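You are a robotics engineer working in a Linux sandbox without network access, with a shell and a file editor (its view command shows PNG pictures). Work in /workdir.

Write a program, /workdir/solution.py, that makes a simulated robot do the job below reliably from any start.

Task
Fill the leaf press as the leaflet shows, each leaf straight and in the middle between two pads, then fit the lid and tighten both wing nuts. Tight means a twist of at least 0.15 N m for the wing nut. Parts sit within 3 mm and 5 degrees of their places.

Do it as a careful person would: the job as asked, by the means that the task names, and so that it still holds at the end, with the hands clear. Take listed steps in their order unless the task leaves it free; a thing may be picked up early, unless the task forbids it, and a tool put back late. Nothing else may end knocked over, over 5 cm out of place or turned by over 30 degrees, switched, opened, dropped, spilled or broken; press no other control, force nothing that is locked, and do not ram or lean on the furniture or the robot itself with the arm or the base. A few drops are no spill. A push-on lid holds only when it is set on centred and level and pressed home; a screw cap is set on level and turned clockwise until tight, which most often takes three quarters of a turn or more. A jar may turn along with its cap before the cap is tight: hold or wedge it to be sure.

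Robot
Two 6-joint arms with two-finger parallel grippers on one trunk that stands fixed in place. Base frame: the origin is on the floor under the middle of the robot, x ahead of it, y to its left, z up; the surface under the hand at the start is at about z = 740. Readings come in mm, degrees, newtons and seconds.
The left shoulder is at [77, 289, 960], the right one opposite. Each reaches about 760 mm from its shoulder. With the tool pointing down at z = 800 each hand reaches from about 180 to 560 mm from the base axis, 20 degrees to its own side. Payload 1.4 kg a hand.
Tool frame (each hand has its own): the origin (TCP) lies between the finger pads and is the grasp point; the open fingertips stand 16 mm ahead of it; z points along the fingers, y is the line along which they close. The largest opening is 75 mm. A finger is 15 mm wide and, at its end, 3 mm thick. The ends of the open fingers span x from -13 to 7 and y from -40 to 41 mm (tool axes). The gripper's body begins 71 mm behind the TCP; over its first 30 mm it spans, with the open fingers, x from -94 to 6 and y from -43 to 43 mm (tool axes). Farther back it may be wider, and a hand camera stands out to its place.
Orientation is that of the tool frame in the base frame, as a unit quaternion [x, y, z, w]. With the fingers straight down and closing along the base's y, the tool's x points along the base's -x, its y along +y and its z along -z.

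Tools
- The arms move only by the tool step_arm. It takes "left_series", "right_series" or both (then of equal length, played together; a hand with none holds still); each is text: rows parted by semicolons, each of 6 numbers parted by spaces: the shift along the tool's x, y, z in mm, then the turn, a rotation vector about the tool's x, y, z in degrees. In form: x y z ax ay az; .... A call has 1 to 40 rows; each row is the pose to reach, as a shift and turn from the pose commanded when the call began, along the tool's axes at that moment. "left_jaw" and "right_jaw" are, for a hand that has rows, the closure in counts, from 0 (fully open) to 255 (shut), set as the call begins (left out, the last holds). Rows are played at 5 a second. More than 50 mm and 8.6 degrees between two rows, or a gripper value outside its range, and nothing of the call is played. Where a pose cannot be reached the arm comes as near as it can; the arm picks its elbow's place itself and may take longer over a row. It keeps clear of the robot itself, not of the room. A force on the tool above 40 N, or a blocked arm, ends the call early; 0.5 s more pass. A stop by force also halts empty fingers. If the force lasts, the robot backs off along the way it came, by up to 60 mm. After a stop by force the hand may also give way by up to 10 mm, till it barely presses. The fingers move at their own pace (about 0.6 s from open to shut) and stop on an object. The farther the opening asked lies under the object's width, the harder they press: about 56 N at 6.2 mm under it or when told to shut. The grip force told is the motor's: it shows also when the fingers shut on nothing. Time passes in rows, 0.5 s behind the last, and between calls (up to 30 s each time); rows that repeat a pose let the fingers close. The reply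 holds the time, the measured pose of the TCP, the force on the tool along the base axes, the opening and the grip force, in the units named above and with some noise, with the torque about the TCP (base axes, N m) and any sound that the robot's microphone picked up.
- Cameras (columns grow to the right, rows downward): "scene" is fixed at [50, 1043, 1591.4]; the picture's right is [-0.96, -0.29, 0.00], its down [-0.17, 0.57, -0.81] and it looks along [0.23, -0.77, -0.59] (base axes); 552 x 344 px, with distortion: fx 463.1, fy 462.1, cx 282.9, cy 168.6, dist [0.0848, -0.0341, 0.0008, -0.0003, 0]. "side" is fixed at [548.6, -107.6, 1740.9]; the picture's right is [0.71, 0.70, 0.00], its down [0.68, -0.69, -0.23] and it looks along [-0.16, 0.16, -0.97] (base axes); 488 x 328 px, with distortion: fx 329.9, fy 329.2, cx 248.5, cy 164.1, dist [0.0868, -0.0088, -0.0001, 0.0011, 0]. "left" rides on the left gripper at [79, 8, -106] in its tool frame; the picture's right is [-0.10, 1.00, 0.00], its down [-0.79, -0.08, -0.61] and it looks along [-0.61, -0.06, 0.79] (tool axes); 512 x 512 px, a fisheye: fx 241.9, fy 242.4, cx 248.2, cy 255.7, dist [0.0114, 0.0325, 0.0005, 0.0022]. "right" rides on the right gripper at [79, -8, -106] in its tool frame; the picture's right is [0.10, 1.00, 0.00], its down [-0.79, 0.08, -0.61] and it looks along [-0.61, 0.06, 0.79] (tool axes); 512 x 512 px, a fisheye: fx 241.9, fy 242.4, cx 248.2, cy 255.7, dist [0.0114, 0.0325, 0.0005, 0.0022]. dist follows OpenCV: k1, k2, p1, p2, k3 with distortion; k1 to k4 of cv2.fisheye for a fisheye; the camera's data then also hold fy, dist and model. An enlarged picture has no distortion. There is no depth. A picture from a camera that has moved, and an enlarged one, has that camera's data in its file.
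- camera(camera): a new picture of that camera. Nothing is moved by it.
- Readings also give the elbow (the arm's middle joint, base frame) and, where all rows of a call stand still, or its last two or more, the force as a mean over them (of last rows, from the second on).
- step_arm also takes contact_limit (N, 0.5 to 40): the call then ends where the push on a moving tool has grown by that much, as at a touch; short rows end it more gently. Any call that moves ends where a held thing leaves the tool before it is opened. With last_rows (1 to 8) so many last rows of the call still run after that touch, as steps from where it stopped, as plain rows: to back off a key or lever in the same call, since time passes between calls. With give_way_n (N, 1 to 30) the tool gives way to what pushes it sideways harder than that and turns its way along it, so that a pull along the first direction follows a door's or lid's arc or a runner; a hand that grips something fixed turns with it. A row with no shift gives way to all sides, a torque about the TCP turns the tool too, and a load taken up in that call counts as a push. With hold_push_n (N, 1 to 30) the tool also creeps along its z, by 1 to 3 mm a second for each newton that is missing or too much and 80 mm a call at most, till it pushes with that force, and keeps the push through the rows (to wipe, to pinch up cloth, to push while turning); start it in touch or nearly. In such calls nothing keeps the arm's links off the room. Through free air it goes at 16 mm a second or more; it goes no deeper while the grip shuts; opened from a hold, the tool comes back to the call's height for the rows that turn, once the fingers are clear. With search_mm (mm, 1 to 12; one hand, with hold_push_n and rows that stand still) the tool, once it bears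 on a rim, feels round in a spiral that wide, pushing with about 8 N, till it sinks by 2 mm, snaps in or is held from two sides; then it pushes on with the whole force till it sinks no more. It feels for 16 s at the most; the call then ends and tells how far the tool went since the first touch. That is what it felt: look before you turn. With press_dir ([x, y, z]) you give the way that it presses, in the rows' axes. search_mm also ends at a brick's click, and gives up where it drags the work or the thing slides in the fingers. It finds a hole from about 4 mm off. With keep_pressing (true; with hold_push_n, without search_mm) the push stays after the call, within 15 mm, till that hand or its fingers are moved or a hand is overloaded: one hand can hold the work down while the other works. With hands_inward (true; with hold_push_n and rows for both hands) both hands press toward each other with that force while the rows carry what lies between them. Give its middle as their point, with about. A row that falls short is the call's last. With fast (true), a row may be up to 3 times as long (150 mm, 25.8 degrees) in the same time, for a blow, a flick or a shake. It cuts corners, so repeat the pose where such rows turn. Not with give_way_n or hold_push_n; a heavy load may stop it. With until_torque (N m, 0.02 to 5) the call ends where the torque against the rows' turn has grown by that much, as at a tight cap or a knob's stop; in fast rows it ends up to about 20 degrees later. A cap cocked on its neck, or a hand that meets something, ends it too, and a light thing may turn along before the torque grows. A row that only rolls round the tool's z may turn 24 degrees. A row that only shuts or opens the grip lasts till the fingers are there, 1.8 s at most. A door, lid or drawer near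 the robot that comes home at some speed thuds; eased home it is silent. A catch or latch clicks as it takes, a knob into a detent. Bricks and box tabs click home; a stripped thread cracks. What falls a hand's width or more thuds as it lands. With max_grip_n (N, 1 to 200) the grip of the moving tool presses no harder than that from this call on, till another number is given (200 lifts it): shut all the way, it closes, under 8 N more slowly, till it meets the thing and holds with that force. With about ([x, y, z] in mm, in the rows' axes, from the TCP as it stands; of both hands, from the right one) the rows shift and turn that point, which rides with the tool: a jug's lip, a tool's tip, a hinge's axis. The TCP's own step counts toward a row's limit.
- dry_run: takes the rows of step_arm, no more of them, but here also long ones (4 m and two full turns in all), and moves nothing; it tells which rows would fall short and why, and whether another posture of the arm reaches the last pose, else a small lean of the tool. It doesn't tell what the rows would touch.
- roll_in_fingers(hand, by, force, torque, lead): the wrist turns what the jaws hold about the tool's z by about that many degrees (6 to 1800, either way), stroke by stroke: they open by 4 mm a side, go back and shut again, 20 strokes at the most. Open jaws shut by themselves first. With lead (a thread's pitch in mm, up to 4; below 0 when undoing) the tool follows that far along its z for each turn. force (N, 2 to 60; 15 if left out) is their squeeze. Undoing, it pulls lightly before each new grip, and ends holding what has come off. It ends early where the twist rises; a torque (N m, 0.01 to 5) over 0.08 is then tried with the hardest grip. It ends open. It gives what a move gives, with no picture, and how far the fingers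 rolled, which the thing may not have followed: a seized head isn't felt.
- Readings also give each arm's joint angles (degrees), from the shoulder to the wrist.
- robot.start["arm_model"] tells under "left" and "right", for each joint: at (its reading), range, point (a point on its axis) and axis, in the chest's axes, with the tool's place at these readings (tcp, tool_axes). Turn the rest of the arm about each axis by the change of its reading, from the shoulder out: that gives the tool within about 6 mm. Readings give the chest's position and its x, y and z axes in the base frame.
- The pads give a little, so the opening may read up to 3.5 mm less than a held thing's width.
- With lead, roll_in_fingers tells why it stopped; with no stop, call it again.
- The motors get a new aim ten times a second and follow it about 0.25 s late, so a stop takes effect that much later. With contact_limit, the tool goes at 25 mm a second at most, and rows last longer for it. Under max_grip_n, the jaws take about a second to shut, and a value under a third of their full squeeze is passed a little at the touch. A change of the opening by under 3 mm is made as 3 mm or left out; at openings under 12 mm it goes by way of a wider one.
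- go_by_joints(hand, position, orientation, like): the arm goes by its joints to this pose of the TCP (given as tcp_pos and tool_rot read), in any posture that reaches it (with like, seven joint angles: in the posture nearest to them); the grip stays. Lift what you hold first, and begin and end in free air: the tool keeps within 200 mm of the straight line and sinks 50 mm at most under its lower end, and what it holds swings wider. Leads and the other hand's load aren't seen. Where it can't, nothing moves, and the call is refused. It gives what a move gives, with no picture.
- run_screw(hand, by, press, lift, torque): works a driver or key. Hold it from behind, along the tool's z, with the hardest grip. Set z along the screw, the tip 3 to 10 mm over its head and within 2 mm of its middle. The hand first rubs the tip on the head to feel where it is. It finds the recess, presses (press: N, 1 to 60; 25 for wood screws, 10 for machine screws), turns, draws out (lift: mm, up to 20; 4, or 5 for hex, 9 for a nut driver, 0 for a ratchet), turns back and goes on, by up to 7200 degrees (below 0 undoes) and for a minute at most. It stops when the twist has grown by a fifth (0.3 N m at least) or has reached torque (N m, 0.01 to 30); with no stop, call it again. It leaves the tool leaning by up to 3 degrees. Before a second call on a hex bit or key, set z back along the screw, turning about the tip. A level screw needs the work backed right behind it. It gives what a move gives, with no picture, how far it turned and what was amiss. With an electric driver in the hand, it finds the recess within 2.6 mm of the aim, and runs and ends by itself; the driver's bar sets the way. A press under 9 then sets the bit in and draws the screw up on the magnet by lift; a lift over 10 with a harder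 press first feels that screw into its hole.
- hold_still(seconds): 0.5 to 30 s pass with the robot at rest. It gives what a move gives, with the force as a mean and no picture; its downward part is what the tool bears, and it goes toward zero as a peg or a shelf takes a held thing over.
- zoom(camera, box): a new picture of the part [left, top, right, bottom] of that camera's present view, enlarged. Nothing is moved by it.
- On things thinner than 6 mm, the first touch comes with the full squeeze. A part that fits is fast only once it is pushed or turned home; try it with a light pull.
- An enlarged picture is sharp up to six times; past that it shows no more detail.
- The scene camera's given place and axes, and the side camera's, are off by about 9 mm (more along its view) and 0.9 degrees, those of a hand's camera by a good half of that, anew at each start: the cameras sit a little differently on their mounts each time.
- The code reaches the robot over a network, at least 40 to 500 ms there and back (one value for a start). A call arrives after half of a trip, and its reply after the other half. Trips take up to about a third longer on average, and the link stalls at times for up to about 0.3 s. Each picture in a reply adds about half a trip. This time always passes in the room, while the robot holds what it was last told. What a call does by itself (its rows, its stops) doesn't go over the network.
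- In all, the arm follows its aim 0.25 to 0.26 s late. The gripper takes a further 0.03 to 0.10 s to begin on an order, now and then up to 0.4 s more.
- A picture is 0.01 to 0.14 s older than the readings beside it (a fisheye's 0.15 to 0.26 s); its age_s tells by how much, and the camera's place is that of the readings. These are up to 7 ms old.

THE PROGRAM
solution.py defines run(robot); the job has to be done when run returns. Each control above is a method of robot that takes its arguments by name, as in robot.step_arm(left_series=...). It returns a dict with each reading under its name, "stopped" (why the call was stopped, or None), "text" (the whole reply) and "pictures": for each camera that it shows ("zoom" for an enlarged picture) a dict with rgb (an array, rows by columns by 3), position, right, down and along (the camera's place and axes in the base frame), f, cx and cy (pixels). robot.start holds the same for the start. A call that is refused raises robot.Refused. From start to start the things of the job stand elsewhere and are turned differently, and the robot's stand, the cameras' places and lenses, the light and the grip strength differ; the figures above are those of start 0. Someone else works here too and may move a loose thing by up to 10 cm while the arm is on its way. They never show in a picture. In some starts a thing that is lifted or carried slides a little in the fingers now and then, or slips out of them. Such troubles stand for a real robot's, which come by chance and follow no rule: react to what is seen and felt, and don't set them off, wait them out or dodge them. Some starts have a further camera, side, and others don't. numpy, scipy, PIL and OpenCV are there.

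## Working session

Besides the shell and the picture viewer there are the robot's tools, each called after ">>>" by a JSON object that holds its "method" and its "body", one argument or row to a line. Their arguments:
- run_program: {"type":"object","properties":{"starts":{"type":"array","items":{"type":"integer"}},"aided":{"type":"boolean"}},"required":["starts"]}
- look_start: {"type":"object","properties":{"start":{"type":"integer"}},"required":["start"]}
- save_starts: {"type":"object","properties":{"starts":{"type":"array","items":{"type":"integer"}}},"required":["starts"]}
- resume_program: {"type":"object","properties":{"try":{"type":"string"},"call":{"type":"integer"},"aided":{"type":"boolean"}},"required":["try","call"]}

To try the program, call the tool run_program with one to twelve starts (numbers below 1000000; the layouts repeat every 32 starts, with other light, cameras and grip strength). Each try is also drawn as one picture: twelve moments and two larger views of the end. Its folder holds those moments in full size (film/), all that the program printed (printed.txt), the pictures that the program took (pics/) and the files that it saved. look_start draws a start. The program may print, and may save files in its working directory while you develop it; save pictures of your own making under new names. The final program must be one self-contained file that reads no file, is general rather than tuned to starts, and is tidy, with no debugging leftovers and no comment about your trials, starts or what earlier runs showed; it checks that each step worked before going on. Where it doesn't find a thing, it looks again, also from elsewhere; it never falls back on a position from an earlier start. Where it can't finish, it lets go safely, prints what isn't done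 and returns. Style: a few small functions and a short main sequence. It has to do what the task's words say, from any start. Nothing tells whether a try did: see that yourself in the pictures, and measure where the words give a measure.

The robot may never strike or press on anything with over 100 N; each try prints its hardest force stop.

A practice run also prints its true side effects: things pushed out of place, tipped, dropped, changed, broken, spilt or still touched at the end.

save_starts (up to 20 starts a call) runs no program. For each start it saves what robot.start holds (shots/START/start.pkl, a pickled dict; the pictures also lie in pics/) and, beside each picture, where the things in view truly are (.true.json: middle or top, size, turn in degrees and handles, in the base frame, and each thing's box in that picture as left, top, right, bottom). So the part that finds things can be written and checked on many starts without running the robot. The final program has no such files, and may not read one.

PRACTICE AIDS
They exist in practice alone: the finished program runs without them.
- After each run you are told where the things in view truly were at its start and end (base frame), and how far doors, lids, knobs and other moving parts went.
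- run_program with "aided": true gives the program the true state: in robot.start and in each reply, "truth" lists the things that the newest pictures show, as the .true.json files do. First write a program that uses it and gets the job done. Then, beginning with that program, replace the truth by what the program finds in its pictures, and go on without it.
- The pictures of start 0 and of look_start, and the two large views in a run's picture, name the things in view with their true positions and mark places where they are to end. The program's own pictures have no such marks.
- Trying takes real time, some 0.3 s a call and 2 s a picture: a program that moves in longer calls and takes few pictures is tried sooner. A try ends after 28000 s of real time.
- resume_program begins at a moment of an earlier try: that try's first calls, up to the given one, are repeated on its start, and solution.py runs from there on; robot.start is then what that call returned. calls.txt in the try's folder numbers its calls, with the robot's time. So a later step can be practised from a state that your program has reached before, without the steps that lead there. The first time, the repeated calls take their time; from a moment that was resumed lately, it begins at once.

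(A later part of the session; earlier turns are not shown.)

```bash
cd /workdir; cat src/e_cell.py src/z_main.py dev/trace.py
```

```text
# ---------------------------------------------------------------- the workplace

LOOKOUTS = [(390, 350), (570, 340), (390, 120), (570, 120), (390, -110), (570, -120), (400, -300)]
"""Places to look at; together their pictures cover what the hands can reach."""
CALIBRATION_VIEWS = [(0, 10), (-80, 0), (40, 25), (80, 0), (-40, 20), (0, 35)]
ROUGHLY = (20, 20, 12, 10, 8, 10)


class Cell:
    """Both arms and what is known of the table and the press."""

    def __init__(self, robot):
        self.arms = self.left, self.right = Arm(robot, "left"), Arm(robot, "right")
        self.calibration, self.chart = Calibration(self.arms), Chart()
        self.press, self.lid, self.layers, self.leaf_flip, self.nuts = None, None, [], 0, {}
        self.parked, self.steadying = set(), None

    @property
    def filling(self):
        """How high the next layer will lie over the underside of the press."""
        return BOARD + sum(kind.thickness for kind in self.layers)

    @property
    def stack(self):
        """The height of the top layer that is as large as the press."""
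        return self.filling - (LEAF if self.layers and self.layers[-1].is_leaf else 0)

    def other(self, arm):
        return self.right if arm is self.left else self.left

    def park(self, arm):
        if arm not in self.parked:
            self.let_go(arm)
            arm.travel(hand_at(290, arm.sign * 400, 930, arm.sign * 15), OPEN)
            self.parked.add(arm)

    def use(self, arm):
        """Gives the table to one arm."""
        self.park(self.other(arm))
        self.let_go(arm)
        self.parked.discard(arm)
        return arm

    def let_go(self, arm):
        if arm is self.steadying:
            self.steadying = None
            arm.release()
            arm.slide(shift(z=12) @ arm.pose @ shift(z=-45))

    def by_distance(self, point):
        return sorted(self.arms, key=lambda arm: arm.distance(point))

    def nearest_arm(self, point):
        return self.by_distance(point)[0]

    def lookouts(self, side):
        """Wide pictures from one place after another, beginning on the given side."""
        for x, y in sorted(LOOKOUTS, key=lambda place: round(abs(place[1] - 110 - 230 * side) / 100)):
            arm = self.use(self.nearest_arm(np.array([x, y])))
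            arm.face(np.array([x, y, TABLE]), 200)
            view = arm.look()
            if self.press is not None:
                self.chart.update(view, self.press)
            yield arm, view

    def survey(self):
        self.chart = Chart()
        for _ in self.lookouts(side=1):
            pass

    # ------------------------------------------------------------ finding parts

    def sight(self, arm, kind, guess, margin=16):
        """Looks closely at a flat part. Returns its pose, or None if it is not there."""
        view = arm.look_closely(carry(guess, kind.shape.points), margin)
        if kind.is_leaf:
            ways = guess, guess @ shift(8) @ turn(z=180)
            fits = [best_fit(view, kind.shape, nearby(T, 5, 4), ROUGHLY) for T in ways]
            found = max(fits, key=lambda found: found.score - found.roughness)
        else:
            found = best_fit(view, kind.shape, nearby(guess, 8, 4, roll=15), ROUGHLY, reach=8)
        if found.score < 0.75 or self.is_other(kind, found.pose):
            return None
        if leaf_colour(view, kind.shape, found.pose) != kind.shape.material if kind.is_leaf else found.share("hole") < 0.3:
            return None
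        return found.pose if tilt_of(found.pose) > 4.5 else flattened(found.pose)

    def locate(self, kind, hint=None):
        """Finds a loose part of this kind, where it was last or else anywhere; of several it takes the nearest."""
        if hint is not None:
            arm = self.use(self.nearest_arm(hint[:3, 3]))
            arm.face(hint[:3, 3], 130)
            pose = self.sight(arm, kind, hint, margin=30)
            if pose is not None:
                return pose
        for height, bleached in ((REST - 4, False), (35, False), (REST - 4, True)):
            for arm, view in self.lookouts(kind.side):
                for guess in sorted(spot_flat(view, kind, height, bleached), key=lambda T: T[0, 3]):
                    if height > REST or kind.is_leaf or apart(guess, self.press) > 30:
                        pose = self.sight(arm, kind, guess)
                        if pose is not None:
                            return pose
        raise Trouble(f"no loose {kind.name} is to be seen")

    def is_other(self, kind, pose):
        """Whether what looks like a loose pad or lid at this pose is in fact the press, or the lid instead of a pad."""
        off = to_six(inv(self.press) @ pose)
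        stacked = norm(off[:2]) < 15 and off[2] < self.stack - 1 and tilt_of(pose) < 5
        return not kind.is_leaf and (stacked or kind is BLOTTER and self.lid is not None and apart(pose, self.lid) < 25)

    # ------------------------------------------------------------ the press

    def fit_stack(self, arm, margin=14):
        """A close picture of where the press is thought to be, and the fit of its outline."""
        shape = top_shape(self.stack)
        blockers = self.steadying.blockers() if self.steadying not in (None, arm) else []
        view = arm.look_closely(carry(self.press, np.vstack([shape.points, *bolts(BOARD)])), margin, blockers)
        found = best_fit(view, shape, nearby(self.press, 9, 4), (15, 15, 8, 3, 3, 8), reach=8, enough=0.88)
        if self.layers and (abs(found.pose[2, 3] - TABLE - FEET) > 12 or tilt_of(found.pose) > 6):
            found = Fit(self.press)
        return view, found

    def sight_press(self, arm, mark=None, margin=14):
        """Measures the press where it is thought to be. Returns the picture, or None if it is not there."""
        view, found = self.fit_stack(arm, margin)
        if found.score < 0.7:
            return None
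        top, bare = found.pose, [x for x in ENDS if x not in self.nuts]
        if self.layers:
            found = fit_bolts(view, top, self.stack, bare) if bare else Fit(top)
        if max(found.share("post"), found.share("tip")) < 0.5 or self.layers and found.share("tip") < 0.5:
            if self.layers != LAYERS:
                return None
            self.press = flattened(top, FULL * UP, TABLE + FEET + FULL)
            return view
        if mark is None:
            mark = self.calibration.new_mark(flattened(found.pose, height=TABLE + FEET))
        self.press = self.calibration.add(arm, mark, found)
        view.camera = arm.pose @ arm.mount
        return view

    def find_press(self):
        """Searches the table for the press."""
        top = BLOTTER if top_shape(self.stack).material == "pad" else LID
        known = self.press
        for bleached in (False, True):
            for arm, view in self.lookouts(BASE.side):
                for guess in spot_flat(view, top, FEET + self.stack - top.thickness, bleached):
                    self.press = flattened(guess, height=TABLE + FEET)
                    if known is not None and abs(wrap(yaw_of(guess) - yaw_of(known))) > 90:
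                        self.press = self.press @ turn(z=180)
                    if self.sight_press(arm, margin=22) is not None:
                        return
                    self.press = known
        raise Trouble("the press is not to be seen")

    def check_press(self, arm):
        """Measures the press afresh from above; searches for it if it has been moved."""
        for _ in range(3):
            self.use(arm).face(self.press[:3, 3] + self.stack * UP, 95)
            view = self.sight_press(arm)
            if view is not None:
                return view
            self.find_press()
        raise Trouble("the press cannot be measured")

    # ------------------------------------------------------------ calibration

    def align_camera(self, arm):
        """Finds out how the hand's camera really sits, from where it sees the fingers."""
        fits = []
        for x, y in ((400, 130), (420, 20), (400, 260), (480, 130)):
            self.use(arm).face(np.array([x, arm.sign * y, TABLE]), 150)
            fits.append(arm.find_fingers())
            if len(fits) > 1 and max(found.score for found in fits) > 0.93:
                break
        arm.mount = inv(max(fits, key=lambda found: found.score).pose) @ arm.mount

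    def calibrate(self, views):
        """Learns both arms' errors from seeing the press in several postures."""
        mark = self.calibration.new_mark(flattened(self.press, height=TABLE + FEET))
        for arm in sorted(self.arms, key=lambda arm: arm in self.parked):
            for yaw, tilt in CALIBRATION_VIEWS[:views]:
                self.use(arm).face(self.press[:3, 3], 115, yaw, tilt)
                if self.sight_press(arm, mark, margin=28) is None:
                    self.find_press()
                    mark = len(self.calibration.marks) - 1


def clears(hand, heights):
    """Whether the hand's body stays off everything on the table."""
    points = carry(hand, HULL)
    return (points[:, 2] > heights[cells_of(points)]).all()


def fill_and_close(cell):
    for arm in cell.arms:
        cell.align_camera(arm)
    cell.find_press()
    cell.calibrate(4)
    cell.survey()
    persist(place_press, cell)
    cell.calibrate(6)
    persist(free_the_leaves, cell)
    for kind in LAYERS:
        persist(add_layer, cell, kind)
    persist(add_nuts, cell, tries=8)
    first, second = cell.nuts
    persist(screw_down, cell, first, SNUG_TURNS)
    persist(screw_down, cell, second)
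    persist(screw_down, cell, first)


def run(robot):
    cell = Cell(robot)
    try:
        fill_and_close(cell)
    except Trouble as trouble:
        print(f"Not done, because {trouble}.")
        empty_hands(cell)
    for arm in sorted(cell.arms, key=lambda arm: arm is cell.steadying):
        with suppress(Trouble):
            cell.park(arm)

import pickle,time,sys,re
np.set_printoptions(suppress=True,linewidth=190,precision=2)
NOW=[0.0,0]
def P(T): return 'None' if T is None else '(%.1f %.1f %.1f y%.1f t%.1f)'%(*T[:3,3],yaw_of(T),tilt_of(T))
_print=print
def log(*a):
    with open('log.txt','a') as f: _print('[%.0f p%d]'%tuple(NOW),*a,file=f)
def print(*a): log(*a); _print('[%.0f]'%NOW[0],' '.join(map(str,a))[:110])
def after(owner,name,report):
    f=owner[name] if isinstance(owner,dict) else getattr(owner,name)
    def g(*a,**k):
        try: r=f(*a,**k)
        except Trouble as e:
            if not getattr(e,'told',0): log('TROUBLE in',name,':',e); e.told=1
            raise
        s=report(r,*a,**k)
        if s: log(name,s)
        return r
    g.__name__=name
    owner.__setitem__(name,g) if isinstance(owner,dict) else setattr(owner,name,g)
LAST=[None,0,0]
def _bf(r,view,shape,guesses,spread,*a,**k):
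    if not k.get('keep') and (LAST[0] is None or LAST[1]!=NOW[1] or LAST[2] is not shape or r.score>LAST[0].score): LAST[:]=r,NOW[1],shape
    with open('fits.pkl','ab') as f: pickle.dump(dict(n=NOW[1],lens={k:v for k,v in view.lens.items() if k!='rgb'},camera=view.camera,blind=np.packbits(view.blind),shape=vars(shape),guess=guesses[0],spread=spread,pose=r.pose,matched=r.matched,score=r.score),f)
after(globals(),'best_fit',_bf)
def _note(r,arm,reply,*a):
    NOW[0]=reply['t']
    if reply.get('stopped'): return arm.side+' STOP '+reply['stopped'][:150]
    x=[l[:200] for l in reply.get('text','').split('\n') if re.search('sound|heard|microphone|note|thud|click|crack',l)]
    if x: return str(x)
after(Arm,'note',_note)
def _pic(r,*a,**k): NOW[1]+=1
after(Arm,'look',_pic); after(Arm,'look_closely',_pic)
def sc(): f=LAST[0]; return 's%.2f r%.2f post%.2f hole%.2f'%(f.score,f.roughness,f.share('post'),f.share('hole'))
after(Cell,'sight',lambda r,c,arm,kind,g,*a,**k:f'{arm.side} {kind.name} {P(g)} -> {P(r)} {sc()}')
BL=[None]
def _fb(r,view,top,h,ends):
    BL[0]=r; _bf(r,view,Shape("pad",posts=bolts(h,ends)),[r.pose],None,keep=1)
after(globals(),'fit_bolts',_fb)
def _sp(r,c,arm,*a,**k):
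    b,BL[0]=BL[0],None
    return f'{arm.side} {"MISSED" if r is None else P(c.press)} top{P(LAST[0].pose)} s{LAST[0].score:.2f} '+('post%.2f'%LAST[0].share('post') if b is None else 'bolts %.2f tip%.2f off%s'%(b.score,b.share('tip'),to_six(inv(b.pose)@LAST[0].pose)[[0,1,2,5]].round(1)))
after(Cell,'sight_press',_sp)
after(Arm,'find_fingers',lambda r,arm:f'{arm.side} {to_six(r.pose)} {r.score:.2f}')
after(Arm,'measure_load',lambda r,arm,shape,g,*a,**k:f'{to_six(inv(g)@r)} w{arm.width} {sc()}')
G=globals()
after(G,'plan_move',lambda r,c,kind,pose,goals,*a,**k:f'{kind.name} {P(pose)} '+('NONE' if r is None else f'{r[0].side} at{r[1][0,3]:.0f} tilt{np.degrees(np.arctan2(r[1][0,2],-r[1][2,2])):.0f} -> {P(r[2])}'))
after(G,'pick',lambda r,c,arm,kind,*a:f'{kind.name} '+('MOVED' if r is None else f'w{arm.width}'))
after(G,'rake',lambda r,c,kind,pose:f'{kind.name} {P(pose)} -> {P(r)}')
after(G,'misplaced',lambda r,c,arm,kind,flip:f'{kind.name} {"OK" if r is None else "BAD"} {to_six(inv(c.press@turn(z=flip)@shift(z=c.filling))@LAST[0].pose)} {sc()}')
for n in ('thread_on','add_nuts','screw_down','look_past_load','place_press','fetch','steady','start_nut','fetch_nut','empty_hands'): after(G,n,lambda r,*a,**k:None)
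after(G,'sight_nut',lambda r,arm,p,*a,**k:f'{arm.side} {p[:2]} -> {P(r)}')
after(G,'sight_upright_nut',lambda r,arm,p,*a:f'{arm.side} {P(r)} off {(r[:3,3]-p).round(1)} s{LAST[0].score:.2f}')
after(Cell,'fit_stack',lambda r,c,arm,*a:f'{arm.side} {P(LAST[0].pose)} s{LAST[0].score:.2f}' if abs(arm.pose[2,2])<.7 else None)
after(G,'has_nut',lambda r,c,arm,e:f'{arm.side} {e} {r}')
after(G,'side_view_error',lambda r,*a:str(to_six(r)[[0,1,2,5]].round(1)))
after(G,'stroke',lambda r,c,arm,e,n:f'{arm.side} turns {c.nuts[e]:.2f} {"TIGHT" if r is None else P(r)}')
after(G,'lay_leaf',lambda r,c,arm,kind,held,flip:f'before release {to_six(inv(c.press@turn(z=flip)@shift(z=c.filling))@LAST[0].pose).round(1)}')
after(G,'grip_nut',lambda r,c,arm,nut,h,t,*a,**k:f'{arm.side} rel{wrap(h-yaw_of(nut)):.0f} tilt{t} '+('MOVED' if r is None else f'w{arm.width}'))
after(G,'plan_restaging',lambda r,*a:f'{r[0].side} {r[1]} put {P(r[2])}')
after(G,'turn_about',lambda r,arm,p,deg,*a,**k:f'{arm.side} {deg:.0f} yaw{yaw_of(arm.pose@DOWN):.0f} F{arm.force} M{arm.moment} w{arm.width}' if deg<0 else None)

CALLS=[0]
def count_calls(robot):
    class R:
        start=robot.start; Refused=robot.Refused
        def __getattr__(s,n):
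            f=getattr(robot,n)
            def g(*a,**k):
                r=f(*a,**k); CALLS[0]+=1; R.last=r
                if 'truth' in r and r['truth']: R.truth=r['truth']
                return r
            return g
    return R()
def freeze(cell):
    K=[BASE,LID,BLOTTER,RED,YELLOW,GREEN]
    d=dict(vars(cell)); arms=cell.arms
    st=dict(arms=[{k:v for k,v in vars(a).items() if k not in('robot','reply','lens')} for a in arms],marks=cell.calibration.marks,
        sightings=[(arms.index(s[0]),*s[1:]) for s in cell.calibration.sightings],bare=np.packbits(cell.chart.bare),steep=(cell.chart.steepness*100).astype(np.uint8),
        layers=[K.index(k) for k in cell.layers],parked=[arms.index(a) for a in cell.parked],steadying=None if cell.steadying is None else arms.index(cell.steadying),
        rest={k:v for k,v in d.items() if k not in('arms','left','right','calibration','chart','layers','parked','steadying')},now=list(NOW),calls=CALLS[0])
    return st
def thaw(robot,st):
    K=[BASE,LID,BLOTTER,RED,YELLOW,GREEN]
    cell=Cell.__new__(Cell); arms=[]
    for d in st['arms']:
        a=Arm.__new__(Arm); vars(a).update(d); a.robot=robot; arms.append(a); a.lens=robot.camera(camera=a.side)['pictures'][a.side]; NOW[1]+=1
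    cell.arms=cell.left,cell.right=tuple(arms); cell.calibration=Calibration(cell.arms); cell.calibration.marks=st['marks']
    cell.calibration.sightings=[(arms[s[0]],*s[1:]) for s in st['sightings']]; cell.chart=Chart()
    cell.chart.bare=np.unpackbits(st['bare'])[:cell.chart.bare.size].reshape(cell.chart.bare.shape)>0; cell.chart.steepness=st['steep']/100
    cell.layers=[K[i] for i in st['layers']]; cell.parked={arms[i] for i in st['parked']}; cell.steadying=None if st['steadying'] is None else arms[st['steadying']]
    vars(cell).update(st['rest']); CALLS[0]+=st['calls']; return cell
def show_truth(cell,names=('press','pad','leaf','lid','nut')):
    R=cell.left.robot
    if 'truth' not in R.start: return
    r=R.camera(camera='scene'); NOW[1]+=1
    for t in r['truth']:
        if norm(np.array(t['centre'][:2])-cell.press[:2,3])<90: log('    T',t['name'],t['centre'],t.get('size'),t.get('yaw'),t.get('tilt'))
def _persist(r,step,cell,*a,**k):
    show_truth(cell)
    pickle.dump(freeze(cell),open('state_%d.pkl'%CALLS[0],'wb')); return f'== DONE {step.__name__} {getattr(a[0],"name","") if a else ""} call {CALLS[0]} cpu {time.process_time():.0f}'
after(G,'persist',_persist)
_init=Cell.__init__
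Cell.__init__=lambda s,robot:_init(s,count_calls(robot))
```

```bash
cd /workdir; cat src/f_layers.py
```

```text
# ---------------------------------------------------------------- carrying flat parts

LOW_CRUISE = 28
"""How far a part is lifted to clear the rests and the nuts."""


def grasps(kind, exact):
    """Ways to hold a flat part by its long edges, in its own frame; exact ones show all of it to the camera."""
    places = (0, -10, 10) if exact else (0, -10, 10, -45, 45, -64, 64)
    if kind.is_leaf:
        places = [STATIONS[np.argmax(BLADES[kind.shape.material])]]
    tilts = (0, 10, 20, -10, -20) if exact else (0, 10, 20, 30, 38, 45, -10, -20)
    for along, tilt in sorted(product(places, tilts), key=lambda way: 2 * abs(way[0]) + abs(way[1])):
        for flip in (0, 180):
            yield tips_at(along, 0, -kind.depth, flip, tilt)


def opening(kind):
    return kind.width + (12 if kind.is_leaf else 16)


def off_the_floor(cell, kind, pose, grasp):
    """The grasp, raised as far as the fingertips need. A leaf that lies flat on something needs them to touch it."""
    floor = lowest(pose, kind.corners * [1, 1, 0])
    if kind is BASE:
        floor -= FEET
    elif floor > TABLE + REST / 2 and not covered(cell.press, HALF_LENGTH, HALF_WIDTH)[cells_of(pose[:3, 3])]:
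        floor -= REST
    depth = floor + (-1.5 if kind.is_leaf else 0.7) - lowest(pose @ grasp, fingertips(opening(kind)))
    return shift(z=max(depth, 0)) @ grasp


def plan_move(cell, kind, pose, goals, into_press=False):
    """An arm, a grasp and the first of the goals to which they can bring the part, or None."""
    here = cell.chart.heights(None if kind is BASE or apart(pose, cell.press) < 30 else cell.press)
    there = cell.chart.heights() if into_press else here
    lift = shift(z=BOLT_TOP + 12 - cell.filling if into_press else LOW_CRUISE)
    holds = [off_the_floor(cell, kind, pose, grasp) for grasp in grasps(kind, into_press)]
    arms = cell.by_distance(pose[:3, 3])
    for group in ([arm] for arm in arms) if into_press else [arms]:
        ways = [(arm, grasp) for grasp, arm in product(holds, group)
                if clears(pose @ grasp, here) and arm.can_grasp(pose @ grasp)]
        for goal, (arm, grasp) in product(goals, ways):
            if clears(goal @ grasp, there) and arm.reaches(goal @ grasp, lift @ goal @ grasp):
                return arm, grasp, goal
    return None


def pick(cell, arm, kind, pose, grasp):
    """Takes hold of a part that was seen at this pose. Returns its pose in the hand, or None if it has been moved."""
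    cell.use(arm).travel(arm.over(pose @ grasp, 50), opening(kind))
    if kind is BASE:
        seen = None if cell.sight_press(arm) is None else cell.press
    else:
        seen = cell.sight(arm, kind, pose)
    if seen is None or apart(seen, pose) > 25 or abs(wrap(yaw_of(seen) - yaw_of(pose))) > 12:
        return None
    hand = seen @ off_the_floor(cell, kind, seen, grasp)
    arm.settle(hand, within=1.2, tries=2)
    blocked = arm.pose[2, 3] - hand[2, 3]
    if blocked > 3:
        arm.settle(shift(z=blocked - 1.5) @ hand, tries=1)
    held = inv(arm.pose) @ seen
    arm.take(kind.squeeze, carry(held, kind.shape.points))
    if not kind.width - 7 < arm.width < kind.width + 3:
        raise Trouble(f"the {kind.name} is not between the fingers")
    return held


def set_down(arm, hand, width, lift=LOW_CRUISE):
    """Carries what the hand holds low over the table to this pose of the hand, and lets go."""
    arm.travel(hand, height=hand[2, 3] + lift)
    arm.release(width)
    arm.rise(45)


def raking_path(arm, kind, pose, behind, tilt):
    """The hands that set the open fingertips behind a part's far edge, draw it toward the arm and leave it."""
    side = np.sign(pose[:2, 1] @ (pose[:2, 3] - arm.pivots[0, :2]))
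    edge = level(*carry(pose, [0, side * HALF_WIDTH, kind.thickness]), yaw_of(pose) + side * 90)
    depth = min(8, edge[2, 3] - TABLE - 1) if behind > 0 else 2
    way = np.clip(arm.distance(pose[:3, 3]) - 460, 40, 95)
    path = (behind, 5), (behind, -depth), (min(behind, 0) - way, -depth), (min(behind, 0) - way + 6, 12)
    return [edge @ tips_at(x + 4, 0, z, 0, tilt) for x, z in path], edge @ shift(-way) @ inv(edge)


def rake(cell, kind, pose):
    """Draws a part nearer with the fingertips. Returns about where it then is."""
    heights = cell.chart.heights(cell.press)
    for arm, behind, tilt in product(cell.by_distance(pose[:3, 3]), (14, 9, -12), (30, 38, 44, 48)):
        path = raking_path(arm, kind, pose, behind, tilt)[0]
        if clears(path[1], heights) and arm.reaches(*path):
            cell.use(arm).travel(arm.over(path[0], 25), OPEN)
            seen = cell.sight(arm, kind, pose)
            if seen is None or apart(seen, pose) > 20:
                return seen
            path, move = raking_path(arm, kind, seen, behind, tilt)
            for hand in path:
                arm.slide(hand, step=6)
            return move @ seen
    raise Trouble(f"the {kind.name} lies out of reach")


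def spare_places(cell, kind, pose):
    """Bare places on the table for a loose part, the handiest first."""
    places = cell.chart.places(HALF_LENGTH, HALF_WIDTH, range(0, 180, 30), cell.press)
    reach = np.min([norm(places[:, :2] - arm.pivots[0, :2], axis=1) for arm in cell.arms], axis=0)
    cramped = np.maximum(110 - norm(places[:, :2] - cell.press[:2, 3], axis=1), 0)
    cost = (2 * np.maximum(abs(reach - 380) - 50, 0) + 0.2 * norm(places[:, :2] - pose[:2, 3], axis=1)
            + 2 * cramped - 3 * np.minimum(places[:, 3], 35))
    return [level(x, y, TABLE, yaw + flip) for x, y, yaw, _ in places[np.argsort(cost)[:40]] for flip in (0, 180)]


def move_aside(cell, kind, pose):
    """Brings a part to where it is in nobody's way and easy to take. Returns about where it then is."""
    plan = None if kind.is_leaf else plan_move(cell, kind, pose, spare_places(cell, kind, pose))
    if plan is None:
        return rake(cell, kind, pose)
    arm, grasp, goal = plan
    held = pick(cell, arm, kind, pose, grasp)
    if held is None:
        return None
    arm.rise(LOW_CRUISE + 10)
    set_down(arm, goal @ inv(arm.measure_load(kind.shape, held)), OPEN, lift=75)
    return goal


def free_the_leaves(cell):
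    """Moves the lid aside if it lies on a leaf or too close to one."""
    lid = None
    for _ in range(4):
        lid = cell.lid = cell.locate(LID, lid)
        arm = cell.use(cell.nearest_arm(lid[:3, 3]))
        arm.face(lid[:3, 3], 130)
        rgb, valid = from_above(arm.look(), REST + LEAF)
        leaves = np.any([colour_mask(colour, rgb) for colour in BLADES], axis=0) & valid
        leaves = cv2.morphologyEx(leaves.astype(np.uint8), cv2.MORPH_OPEN, disc(5)) > 0
        if not (leaves & covered(flattened(lid), HALF_LENGTH + 16, HALF_WIDTH + 16)).any():
            return
        lid = move_aside(cell, LID, lid)
    raise Trouble("the lid cannot be moved off the leaves")


# ---------------------------------------------------------------- filling the press

def places_in_press(cell, kind):
    """Both ways round in which a layer can lie; leaves point the same way if they can."""
    return [cell.press @ turn(z=flip) @ shift(z=cell.filling) for flip in (cell.leaf_flip, 180 - cell.leaf_flip)]


def aim_at_press(cell, arm, hand):
    """Measures the press with the empty hand nearly where it will hold the part. Returns whether it was there."""
    before, camera = cell.press, (inv(cell.press) @ hand @ arm.mount)[0, 3]
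    slanted = min(abs(camera), BOLT_X - 30) if abs(camera) < BOLT_X else max(abs(camera), BOLT_X + 30)
    view = before @ shift(np.sign(camera) * slanted - camera) @ inv(before) @ hand
    view = view if arm.reaches(view, shift(z=8) @ view) else hand
    cell.use(arm).travel(shift(z=8) @ view, OPEN)
    arm.settle(view, tries=1)
    if cell.sight_press(arm) is None:
        cell.find_press()
        return False
    return apart(cell.press, before) < 12


def fetch(cell, kind, hint):
    """Finds a part and lifts it. Returns the arm, the part's pose in the hand and which way round it will lie."""
    for _ in range(7):
        pose = hint = cell.locate(kind, hint)
        plan = plan_move(cell, kind, pose, places_in_press(cell, kind), into_press=True)
        if plan is None:
            hint = rake_or_move(cell, kind, pose)
            continue
        arm, grasp, goal = plan
        flip = abs(round(wrap(yaw_of(goal) - yaw_of(cell.press))))
        if kind.is_leaf or aim_at_press(cell, arm, shift(z=BOLT_TOP + 4 - cell.filling) @ goal @ grasp):
            held = pick(cell, arm, kind, pose, grasp)
            if held is not None:
                arm.rise(LOW_CRUISE)
                return arm, arm.measure_load(kind.shape, held), flip
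    raise Trouble(f"the {kind.name} cannot be picked up")


def rake_or_move(cell, kind, pose):
    arm = cell.nearest_arm(pose[:3, 3])
    crosswise = abs(wrap(yaw_of(pose) - arm.bearing(pose[:3, 3]), 180)) > 50
    if kind is BLOTTER and crosswise and arm.distance(pose[:3, 3]) > 490:
        return rake(cell, kind, pose)
    return move_aside(cell, kind, pose)


def look_past_load(cell, arm, held, flip):
    """Holds the part beside the press, so that the camera sees both bolts, and measures the press."""
    back = -np.sign((inv(held) @ arm.mount)[0, 3])
    for attempt in range(4):
        above = cell.press @ turn(z=flip) @ shift(z=BOLT_TOP + 12)
        sides = sorted((-1, 1), key=lambda side: abs(arm.distance(carry(above, [0, 80 * side, 0])) - 380))
        views = [above @ shift(back * x, side * y) @ inv(held) for x, y in ((30, 82), (0, 72)) for side in sides]
        views = [T for T in views if arm.reaches(T)]
        if not views:
            break
        cell.use(arm).travel(views[attempt % len(views)], height=CRUISE + 5)
        if cell.sight_press(arm) is not None:
            return
        cell.find_press()
    raise Trouble("the press cannot be measured")


def side_view_error(cell, arm, held, flip):
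    """Checks that the press is still where the empty hand saw it, and tells how far off the look past the load is."""
    exact = cell.press
    look_past_load(cell, arm, held, flip)
    error = inv(cell.press) @ exact
    return error if norm(error[:2, 3]) < 4.5 and abs(yaw_of(error)) < 2 else np.eye(4)


def low_over(kind, held, place, floor):
    """The hand that holds a part just over its place, with the fingertips off the layer beneath."""
    hand = place @ inv(held)
    return shift(z=1 + max(floor - lowest(hand, fingertips(kind.width)), 0)) @ hand


def thread_on(cell, arm, kind, held, flip):
    """Lowers a pad or the lid over both bolts, trying a little to each side if it stays on their tips."""
    error = side_view_error(cell, arm, held, flip)
    for x, y in ((0, 0), (0, 0), (0, 1.8), (0, -1.8), (1.8, 0), (-1.8, 0)):
        press = cell.press @ error @ turn(z=flip)
        tips = press @ shift(x, y, BOLT_TOP)
        arm.slide(tips @ shift(z=12) @ inv(held), step=20)
        held = arm.measure_load(kind.shape, held)
        arm.settle(tips @ shift(z=4) @ inv(held), within=0.6)
        arm.slide(tips @ shift(z=-7) @ inv(held), step=2)
        now = arm.measure_load(kind.shape, held)
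        if carry(inv(tips) @ arm.pose @ now, [[-BOLT_X, 0, 0], [BOLT_X, 0, 0]])[:, 2].max() < -3.2:
            arm.slide(low_over(kind, now, press @ shift(z=cell.filling), press[2, 3] + cell.stack), step=4)
            return
        arm.rise(30)
        held = arm.measure_load(kind.shape, now)
        look_past_load(cell, arm, held, flip)
    raise Trouble(f"the {kind.name} does not go over the bolts")


def lay_leaf(cell, arm, kind, held, flip):
    """Brings a leaf down over the middle of the top pad, which shows all round it."""
    def place():
        return cell.press @ turn(z=flip) @ shift(z=cell.filling)

    def low():
        return low_over(kind, held, place(), place()[2, 3])

    for _ in range(3):
        cell.use(arm).travel(place() @ shift(z=BOLT_TOP + 12 - cell.filling) @ inv(held), height=CRUISE + 5)
        view = cell.sight_press(arm)
        if view is not None:
            break
        look_past_load(cell, arm, held, flip)
    held = arm.measure_load(kind.shape, held, view=view)
    arm.slide(shift(z=6) @ low(), step=8)
    for attempt in range(5):
        view = cell.sight_press(arm)
        if view is None:
            break
        held = arm.measure_load(kind.shape, held, view=view)
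        off = to_six(inv(place()) @ arm.pose @ held)
        if attempt and norm(off[:2]) < 0.5 + 0.3 * attempt and abs(off[5]) < 1.5:
            return
        arm.settle(low(), within=0.7, tries=2)
    raise Trouble(f"the {kind.name} cannot be brought over the middle of the press")


def misplaced(cell, arm, kind, flip):
    """Looks at the layer that was put down last. Returns None if it lies right, or else about where it is."""
    cell.layers.append(kind)
    try:
        view = cell.sight_press(arm) or cell.check_press(arm)
    finally:
        cell.layers.pop()
    place = cell.press @ turn(z=flip) @ shift(z=cell.filling)
    found = best_fit(view, kind.shape, nearby(place, 5, 4), (8, 8, 4, 2, 2, 8))
    off = to_six(inv(place) @ found.pose)
    play = 1.9 if kind.is_leaf else 4.5
    if found.score > 0.7 and norm(off[:2]) < play and -3.5 < off[2] < 6 and norm(off[3:]) < 3.8:
        return None
    return found.pose


def add_layer(cell, kind):
    """Puts the next layer into the press and checks it."""
    hint = None
    for _ in range(3):
        arm, held, flip = fetch(cell, kind, hint)
        (lay_leaf if kind.is_leaf else thread_on)(cell, arm, kind, held, flip)
        arm.release(kind.width + 12)
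        arm.rise(55)
        hint = misplaced(cell, arm, kind, flip)
        if hint is None:
            cell.layers.append(kind)
            cell.leaf_flip = flip if kind.is_leaf else cell.leaf_flip
            return
    raise Trouble(f"the {kind.name} does not lie right")


def persist(step, cell, *details, tries=5):
    """Repeats a step, from empty hands, until it works."""
    for _ in range(tries - 1):
        try:
            return step(cell, *details)
        except Trouble as trouble:
            print(f"Trying again, because {trouble}.")
            empty_hands(cell)
    return step(cell, *details)


def empty_hands(cell):
    """Puts back whatever the hands hold and lifts them clear."""
    for arm in cell.arms:
        for _ in range(3):
            if arm.source is not None and arm.width > 2:
                with suppress(Trouble):
                    cell.use(arm).travel(shift(z=1) @ arm.source)
                    break
        if arm not in cell.parked:
            with suppress(Trouble):
                cell.let_go(arm)
                arm.release(min(arm.width + 16, OPEN))
                arm.rise(50)
```

```bash
cd /workdir; cat src/g_nuts.py
```

```text
# ---------------------------------------------------------------- where the press stands

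HUB_GRIP = 2.5
"""How far above a nut's underside the fingertips hold its hub."""
NUT_IN_HAND = (3, 1, 4, 1, 4, 3)
AROUND_WINGS = 54.0
PITCH, TIGHT = 1.0, 0.2
SNUG_TURNS = 7.5
"""How far the first nut is run down before the second follows, so that the lid stays level."""


def own_end(press, arm):
    """Where along the press the bolt on this arm's side stands."""
    return np.sign(press[1, 0]) * arm.sign * BOLT_X


def can_turn(arm, press, end):
    """Whether this arm can give a nut on that bolt more than half a turn."""
    tip = carry(press, [end, 0, BOLT_TOP])
    return arm.reaches(*[tips_at(*tip + 24 * UP, arm.bearing(tip) + yaw) for yaw in (100, 45, 0, -45, -90)])


def steadying_hand(press, arm, heights):
    """How this arm can hold its own end of the lid, leaning away from the other end, or None."""
    end = press @ turn(z=90 + 90 * np.sign(press[1, 0]) * arm.sign)
    for tilt in (55, 51, 47):
        hand = end @ tips_at(-BOLT_X + 3, 0, FULL - BOARD + 2.5, 0, tilt)
        if clears(hand, heights) and arm.reaches(hand, shift(z=40) @ hand):
            return hand
    return None


def suits(cell, press):
    """Whether both arms reach the press, and each can turn the nut on its side while the other holds the lid."""
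    full = cell.layers == LAYERS
    heights = cell.chart.heights() if full else np.full(AREA.shape[:2], TABLE)
    if abs(press[1, 0]) < 0.6 or not (full or all(arm.distance(press[:3, 3]) < 490 for arm in cell.arms)):
        return False
    return all(can_turn(arm, press, own_end(press, arm)) and steadying_hand(press, arm, heights) is not None
               for arm in cell.arms)


def press_places(cell):
    """Bare places for the press, the best first. It is best across the table and between the arms."""
    places = cell.chart.places(HALF_LENGTH, HALF_WIDTH, range(0, 180, 10))
    ends = BOLT_X * np.c_[np.cos(np.radians(places[:, 2])), np.sin(np.radians(places[:, 2]))]
    bolts, middles = ([norm(places[:, :2] + share * arm.sign * ends - arm.pivots[0, :2], axis=1) for arm in cell.arms]
                      for share in (1, 0))
    common = 0.05 * norm(places[:, :2] - cell.press[:2, 3], axis=1) - 3 * np.minimum(places[:, 3], 30)
    common += np.maximum(np.max(middles, axis=0) - 440, 0) + np.maximum(270 - places[:, 0], 0)
    across = np.maximum(abs(np.array(bolts) - 350) - 70, 0).sum(0) + np.maximum(abs(places[:, 2] - 90) - 15, 0)
    best = [level(x, y, TABLE + FEET, yaw) for x, y, yaw, _ in places[np.argsort(common + across)[:40]]]
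    best = [T for T in best if suits(cell, T)][:8]
    if cell.layers != LAYERS:
        best += [level(x, y, TABLE + FEET, yaw) for x, y, yaw, _ in places[np.argsort(common)[:8]]]
    return best


def place_press(cell):
    """Moves the press, if need be, to where both arms can work on it."""
    if suits(cell, cell.press):
        return
    cell.survey()
    cell.check_press(cell.nearest_arm(cell.press[:3, 3]))
    plan = plan_move(cell, BASE, cell.press, [T @ turn(z=flip) for T in press_places(cell) for flip in (0, 180)])
    if plan is None:
        raise Trouble("there is no room for the press within reach of both hands")
    arm, grasp, goal = plan
    held = pick(cell, arm, BASE, cell.press, grasp)
    if held is None:
        raise Trouble("the press has been moved")
    set_down(arm, shift(z=0.5) @ goal @ inv(held), OPEN)
    cell.press = goal
    cell.check_press(arm)
    if apart(cell.press, goal) > 10:
        raise Trouble("the press is not where it was put")


# ---------------------------------------------------------------- loose nuts

def sight_nut(arm, place, margin=25):
    """Looks closely at a nut that may be at this place on the table. Returns its pose or None."""
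    found = fit_nut(arm.look_closely(place + box(20, 20, 0, 20), margin), place)
    return found.pose if found.score > 0.75 else None


def middle_of(nut):
    """The place on the table under a nut."""
    return np.r_[carry(nut, [0, 0, 10])[:2], TABLE]


def locate_nut(cell, hint):
    if hint is not None:
        arm = cell.use(cell.nearest_arm(hint))
        arm.face(hint, 110)
        nut = sight_nut(arm, hint, margin=35)
        if nut is not None:
            return nut
    for side in (0, 1):
        for arm, view in cell.lookouts(side):
            for place in spot_nuts(view, cell.press):
                nut = sight_nut(arm, place)
                if nut is not None:
                    return nut
    raise Trouble("no loose wing nut is to be seen")


def is_upright(nut):
    return tilt_of(nut) < 20


def nut_hand(nut, heading, tilt):
    """The hand that takes a loose nut, with the lowest corner of its fingertips beside the nut's middle."""
    x, y, _ = carry(nut, [0, 0, 13])
    z = lowest(nut, NUT.points) + (HUB_GRIP if is_upright(nut) else 0.6)
    ahead = 5.75 * np.cos(np.radians(tilt)) * np.clip(tilt / 30, -1, 1)
    return level(x, y, z, heading) @ tips_at(ahead, 0, 0, 0, tilt)


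def can_take(arm, hand, heights):
    return clears(hand, heights) and arm.can_grasp(hand)


def hub_grasp(nut, arms, heights):
    """One of these arms and the heading with which it can take a standing nut from straight above, or None."""
    for arm, flip in product(arms, (0, 180)) if is_upright(nut) else ():
        if can_take(arm, nut_hand(nut, yaw_of(nut) + flip, 0), heights):
            return arm, yaw_of(nut) + flip
    return None


def uprighting_grasps(nut):
    """Heading and tilt of a hand that holds a lying nut by its wing tips, and the tilt that stands it up."""
    top = np.degrees(np.arctan2(nut[1, 2], nut[0, 2]))
    return [] if is_upright(nut) else [(top + 180, 47, -40), (top + 180, 47, -37), (top, -30, 56), (top, -30, 53)]


def plain_grasps(nut):
    """The same for a hand that only carries a nut."""
    return [(yaw_of(nut) + skew + quarter, tilt, tilt)
            for skew in (0, -22, 22, 45) for tilt in (0, 20, 35, 47) for quarter in (0, 180, 90, 270)]


def plan_restaging(cell, nut, turners):
    """An arm, a grasp and a place for the nut from which it is nearer to being taken by its hub."""
    heights = cell.chart.heights(cell.press)
    places = cell.chart.places(15, 15, [0], cell.press)
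    reach = np.min([abs(norm(places[:, :2] - arm.pivots[0, :2], axis=1) - 380) for arm in turners], axis=0)
    cost = np.maximum(reach, 50) + 0.15 * norm(places[:, :2] - nut[:2, 3], axis=1) - 3 * np.minimum(places[:, 3], 30)
    places = places[np.argsort(cost)][:400, :2]
    places = places[np.sort(np.unique(places // 40, axis=0, return_index=True)[1])]
    for (heading, tilt, put_tilt), arm in product(uprighting_grasps(nut) + plain_grasps(nut), cell.arms):
        hand = nut_hand(nut, heading, tilt)
        if not can_take(arm, hand, heights):
            continue
        for place, yaw in product(places, (0, -40, 40, -75, 75, -100, 100)):
            put = hand_at(*place, TABLE, arm.bearing(place) + yaw, put_tilt)
            put = shift(z=TABLE - 1.5 - lowest(put @ inv(hand) @ nut, NUT.points)) @ put
            then = put @ inv(hand) @ nut
            if tilt != put_tilt:
                then = level(*then[:2, 3], TABLE, yaw_of(then))
            if can_take(arm, put, heights) and is_handy(cell, then, turners, heights):
                return arm, (heading, tilt), put
    raise Trouble("a wing nut lies where it cannot be taken")


def is_handy(cell, nut, turners, heights):
    if is_upright(nut):
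        return hub_grasp(nut, turners, heights) is not None
    return any(can_take(arm, nut_hand(nut, heading, tilt), heights)
               for (heading, tilt, _), arm in product(uprighting_grasps(nut)[:1], cell.arms))


def grip_nut(cell, arm, nut, heading, tilt, width):
    """Takes a nut that was seen at this pose. Returns its pose in the hand, or None if it has been moved."""
    cell.use(arm).travel(arm.over(nut_hand(nut, heading, tilt), 40), width)
    seen = sight_nut(arm, middle_of(nut))
    if seen is None or is_upright(seen) != is_upright(nut):
        return None
    turned = wrap(yaw_of(seen) - yaw_of(nut), 180 if is_upright(nut) else 360)
    if norm(middle_of(seen) - middle_of(nut)) > 18 or abs(turned) > 10:
        return None
    arm.settle(nut_hand(seen, heading + turned, tilt), within=0.8, tries=3)
    held = inv(arm.pose) @ seen
    arm.take(30, carry(held, NUT.points))
    arm.rise(30)
    if arm.width < 4:
        raise Trouble("the wing nut is not between the fingers")
    return held


def fetch_nut(cell, turners):
    """Takes a nut upright by its hub with one of these arms. Returns that arm and the nut's pose in its hand."""
    hint = None
    for _ in range(9):
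        nut = locate_nut(cell, hint)
        direct, hint = hub_grasp(nut, turners, cell.chart.heights(cell.press)), middle_of(nut)
        if direct is not None:
            arm, heading = direct
            held = grip_nut(cell, arm, nut, heading, 0, width=32)
            if held is not None:
                return arm, arm.measure_load(NUT, held, spread=NUT_IN_HAND)
        else:
            arm, (heading, tilt), put = plan_restaging(cell, nut, turners)
            held = grip_nut(cell, arm, nut, heading, tilt, AROUND_WINGS)
            if held is not None:
                arm.travel(arm.over(put, 12))
                arm.settle(put, tries=1)
                arm.release(arm.width + 16)
                arm.rise(40)
                hint = middle_of(put @ held)
    raise Trouble("no wing nut can be taken by its hub")


# ---------------------------------------------------------------- nuts on the bolts

def turn_about(arm, point, degrees, sink=0.0, step=7.0, **options):
    """Turns the hand about the upright line through a point. Returns why it stopped, or None."""
    start, q, postures = arm.pose, arm.q, []
    for share in np.linspace(0, 1, int(abs(degrees) / step) + 2)[1:]:
        q = arm.solve(shift(*point) @ level(0, 0, -sink * share, degrees * share) @ shift(*-point) @ start, q, 0.3)
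        if q is None:
            raise Trouble(f"the {arm.side} hand cannot turn the nut")
        postures.append(q)
    arm.aim = arm.q
    return arm.play(postures + postures[-1:], **options)


def sight_upright_nut(arm, place, yaw=0.0):
    """The pose of a nut that should be on its bolt near this place."""
    found = fit_nut(arm.look_closely(place + box(20, 20, 0, 20), margin=16), place, yaw)
    if found.score < 0.7 or tilt_of(found.pose) > 7 or norm(found.pose[:2, 3] - place[:2]) > 20:
        raise Trouble("a wing nut is not on its bolt")
    return flattened(found.pose, 6 * UP)


def start_nut(cell, arm, held, end):
    """Sets the nut in the hand on a bolt, gives it a first half turn and lets go."""
    def hand(height):
        tip = carry(cell.press, [end, 0, BOLT_TOP + height])
        return level(*tip, arm.bearing(tip) + 92 + yaw_of(DOWN @ held)) @ inv(held)

    for attempt in range(4):
        before = cell.press
        cell.use(arm).travel(hand(24) @ shift(-20), height=CRUISE + 20)
        arm.settle(hand(16) @ shift(-20), tries=1)
        if cell.sight_press(arm) is None:
            cell.find_press()
        elif apart(cell.press, before) < 10:
            break
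        if attempt == 3 or not can_turn(arm, cell.press, end):
            raise Trouble("the press has been moved")
    held = arm.measure_load(NUT, held, spread=NUT_IN_HAND)
    arm.slide(hand(10))
    arm.settle(hand(3), within=0.6)
    arm.slide(hand(-4), step=1.5)
    turn_about(arm, hand(0)[:3, 3], -184, sink=1.5)
    arm.release(AROUND_WINGS)
    arm.rise(32)


def has_nut(cell, arm, end):
    """Whether a nut stands on this bolt. A doubt is settled from other sides."""
    for yaw in (-80, 0, 70):
        cell.use(arm).face(carry(cell.press, [0.6 * end, 0, FULL]), 75, yaw)
        if cell.sight_press(arm) is None:
            cell.check_press(arm)
        place = carry(cell.press, [end, 0, BOLT_TOP - 2])
        with suppress(Trouble):
            if norm(sight_upright_nut(arm, place)[:3, 3] - place) < 8:
                return True
    return False


def add_nuts(cell):
    """Fetches one nut after the other and starts each on a bare bolt."""
    while len(cell.nuts) < len(ENDS):
        place_press(cell)
        ways = [(arm, end) for end, arm in product(ENDS, cell.arms)
                if end not in cell.nuts and can_turn(arm, cell.press, end)]
        arm, held = fetch_nut(cell, [arm for arm, _ in ways])
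        end = max((end for turner, end in ways if turner is arm), key=lambda end: end * own_end(cell.press, arm))
        start_nut(cell, arm, held, end)
        if not has_nut(cell, arm, end):
            raise Trouble("a wing nut did not stay on its bolt")
        cell.nuts[end] = 0.0


def steady(cell, arm):
    """Holds the press by this arm's end of the lid. If the other hand holds it, that lets go only then."""
    if cell.steadying is not cell.other(arm):
        cell.use(arm)
    for _ in range(3):
        hand = steadying_hand(cell.press, arm, cell.chart.heights())
        if hand is None:
            break
        grasp = inv(cell.press) @ hand
        arm.travel(shift(z=40) @ hand, OPEN, height=CRUISE + 35)
        found = cell.fit_stack(arm)[1]
        if found.score < 0.5 or apart(found.pose, cell.press) > 20:
            cell.check_press(arm)
            continue
        arm.settle(flattened(found.pose, grasp[:3, 3]) @ grasp, within=1.0, tries=2)
        arm.grip(35)
        if abs(arm.width - 55) < 4:
            cell.let_go(cell.other(arm))
            cell.steadying, cell.parked = arm, set()
            return
        arm.release()
        arm.rise(40)
    raise Trouble("the press cannot be held")


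def stroke_start(arm, nut):
    """The hand that takes a nut on its bolt with as much clockwise travel as it can, and that travel."""
    bearing = arm.bearing(nut[:3, 3])
    start = min(wrap(yaw_of(nut) - bearing - 28, 180) + 28, 104)
    return tips_at(*nut[:3, 3] + (HUB_GRIP + 0.8) * UP, bearing + start), start + 94


def stroke(cell, arm, end, nut):
    """Grips the nut's hub and turns it by up to half a turn. Returns about where it then is, or None if it is tight."""
    bearing = arm.bearing(nut[:3, 3])
    swing = wrap(yaw_of(stroke_start(arm, nut)[0] @ DOWN) - bearing) - wrap(yaw_of(arm.pose @ DOWN) - bearing)
    turn_about(arm, nut[:3, 3], swing, step=16, fast=True)
    nut = sight_upright_nut(arm, nut[:3, 3], yaw_of(nut))
    hand, travel = stroke_start(arm, nut)
    arm.settle(hand, within=2.0, tries=2)
    arm.grip(45)
    if abs(arm.width - 2 * HUB_RADIUS) > 4:
        raise Trouble("the fingers are not on the wing nut's hub")
    held, stops = inv(arm.pose) @ nut, 0
    while travel > 15 and stops < 2:
        before = yaw_of(arm.pose)
        stopped = turn_about(arm, nut[:3, 3], -travel, PITCH * travel / 360, until_torque=TIGHT)
        turned = (before - yaw_of(arm.pose) + 30) % 360 - 30
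        cell.nuts[end] += turned / 360
        if stopped and "torque" not in stopped:
            raise Trouble(f"the {arm.side} hand was stopped as it turned a nut: {stopped}")
        travel, stops = travel - turned if stopped else 0, (stops if turned < 25 else 0) + bool(stopped)
    nut = flattened(arm.pose @ held)
    arm.release(AROUND_WINGS)
    return None if stops == 2 else nut


def screw_down(cell, end, turns=np.inf):
    """Turns the nut at one end until it has made so many turns or is tight, while the other hand holds the press."""
    place_press(cell)
    arm = next(arm for arm in cell.arms if own_end(cell.press, arm) == end)
    steady(cell, cell.other(arm))
    place = carry(cell.press, [end, 0, max(BOLT_TOP - 2 - PITCH * cell.nuts[end], FULL - 3)])
    arm.travel(tips_at(*place + 32 * UP, arm.bearing(place)), AROUND_WINGS, height=CRUISE + 20)
    nut = sight_upright_nut(arm, place)
    for _ in range(28):
        nut = stroke(cell, arm, end, nut)
        if nut is None or cell.nuts[end] > turns:
            return arm.rise(40)
    raise Trouble("a wing nut does not get tight")
```

```bash
cd /workdir; ls runs; ls runs/025_start10 | head -50; cat dev/resume.py; cat dev/brief.py; cat dev/mk.sh; grep -h "    T" runs/02[0-4]*/printed.txt | tail -40
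```

```text
003_start0
004_start0
005_start0
006_start0
007_start0
008_start0
008_start1
008_start23
009_start0
010_start0
011_start0
011_start10
011_start23
011_start5
012_start10
012_start5
013_start22
014_start22
015_start13
015_start18
015_start8
016_start13
016_start18
016_start8
017_start0
017_start10
018_start0
018_start10
019_start1
019_start10
020_start10
021_start10
022_start1
022_start11
024_start1
024_start11
024_start20
024_start6
025_start0
025_start1
025_start10
025_start20
025_start29
025_start3
025_start6
025_start8
calls.txt
film
film.png
fits.pkl
log.txt
pics
printed.txt
solution.py
state_113.pkl
state_144.pkl
state_190.pkl
state_222.pkl
state_288.pkl
state_317.pkl
state_342.pkl
state_373.pkl
state_406.pkl
state_482.pkl
state_572.pkl
state_686.pkl
state_705.pkl
state_79.pkl
"""resume.py RUN CALL BODYFILE : builds solution.py that thaws the saved state and runs go(cell) from BODYFILE"""
import sys,glob,base64,zlib,subprocess
d=glob.glob('/workdir/runs/%s*'%sys.argv[1])[0]
b=base64.b64encode(zlib.compress(open(f'{d}/state_{sys.argv[2]}.pkl','rb').read())).decode()
open('/tmp/tail.py','w').write(open(sys.argv[3]).read()+f'''
import base64,zlib
def run(robot):
    st=pickle.loads(zlib.decompress(base64.b64decode("{b}")))
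    R=count_calls(robot)
    import copy
    cell=thaw(R,st); NOW[0]=st['now'][0]
    go(cell)
''')
subprocess.run(['/workdir/dev/mk.sh','dev/trace.py','src/z_main.py','/tmp/tail.py'])
"""brief.py RUN [from_t [to_t]] : condensed log"""
import sys,glob,re
d=glob.glob('/workdir/runs/%s*'%sys.argv[1])[0]; a=float(sys.argv[2]) if len(sys.argv)>2 else 0; b=float(sys.argv[3]) if len(sys.argv)>3 else 1e9
pat=sys.argv[4] if len(sys.argv)>4 else r'TROUBLE|DONE|STOP|BAD|MISSED|MOVED|Not done|rake|NONE|misplaced|side_view|Error'
t=0
for l in open(d+('/log.txt' if glob.glob(d+'/log.txt') else '/printed.txt')):
    m=re.match(r'\[(\d+) ',l)
    if m: t=int(m[1])
    if a<=t<=b and re.search(pat,l): print(l.rstrip().replace('persist == ','').replace(' post0.00','').replace(' hole0.00','').replace('; the commanded pose is now the measured one','')[:170])
#!/bin/bash
cd /workdir; cat src/[a-y]_*.py "$@" > solution.py; python3 -m py_compile solution.py && rm -rf __pycache__
```

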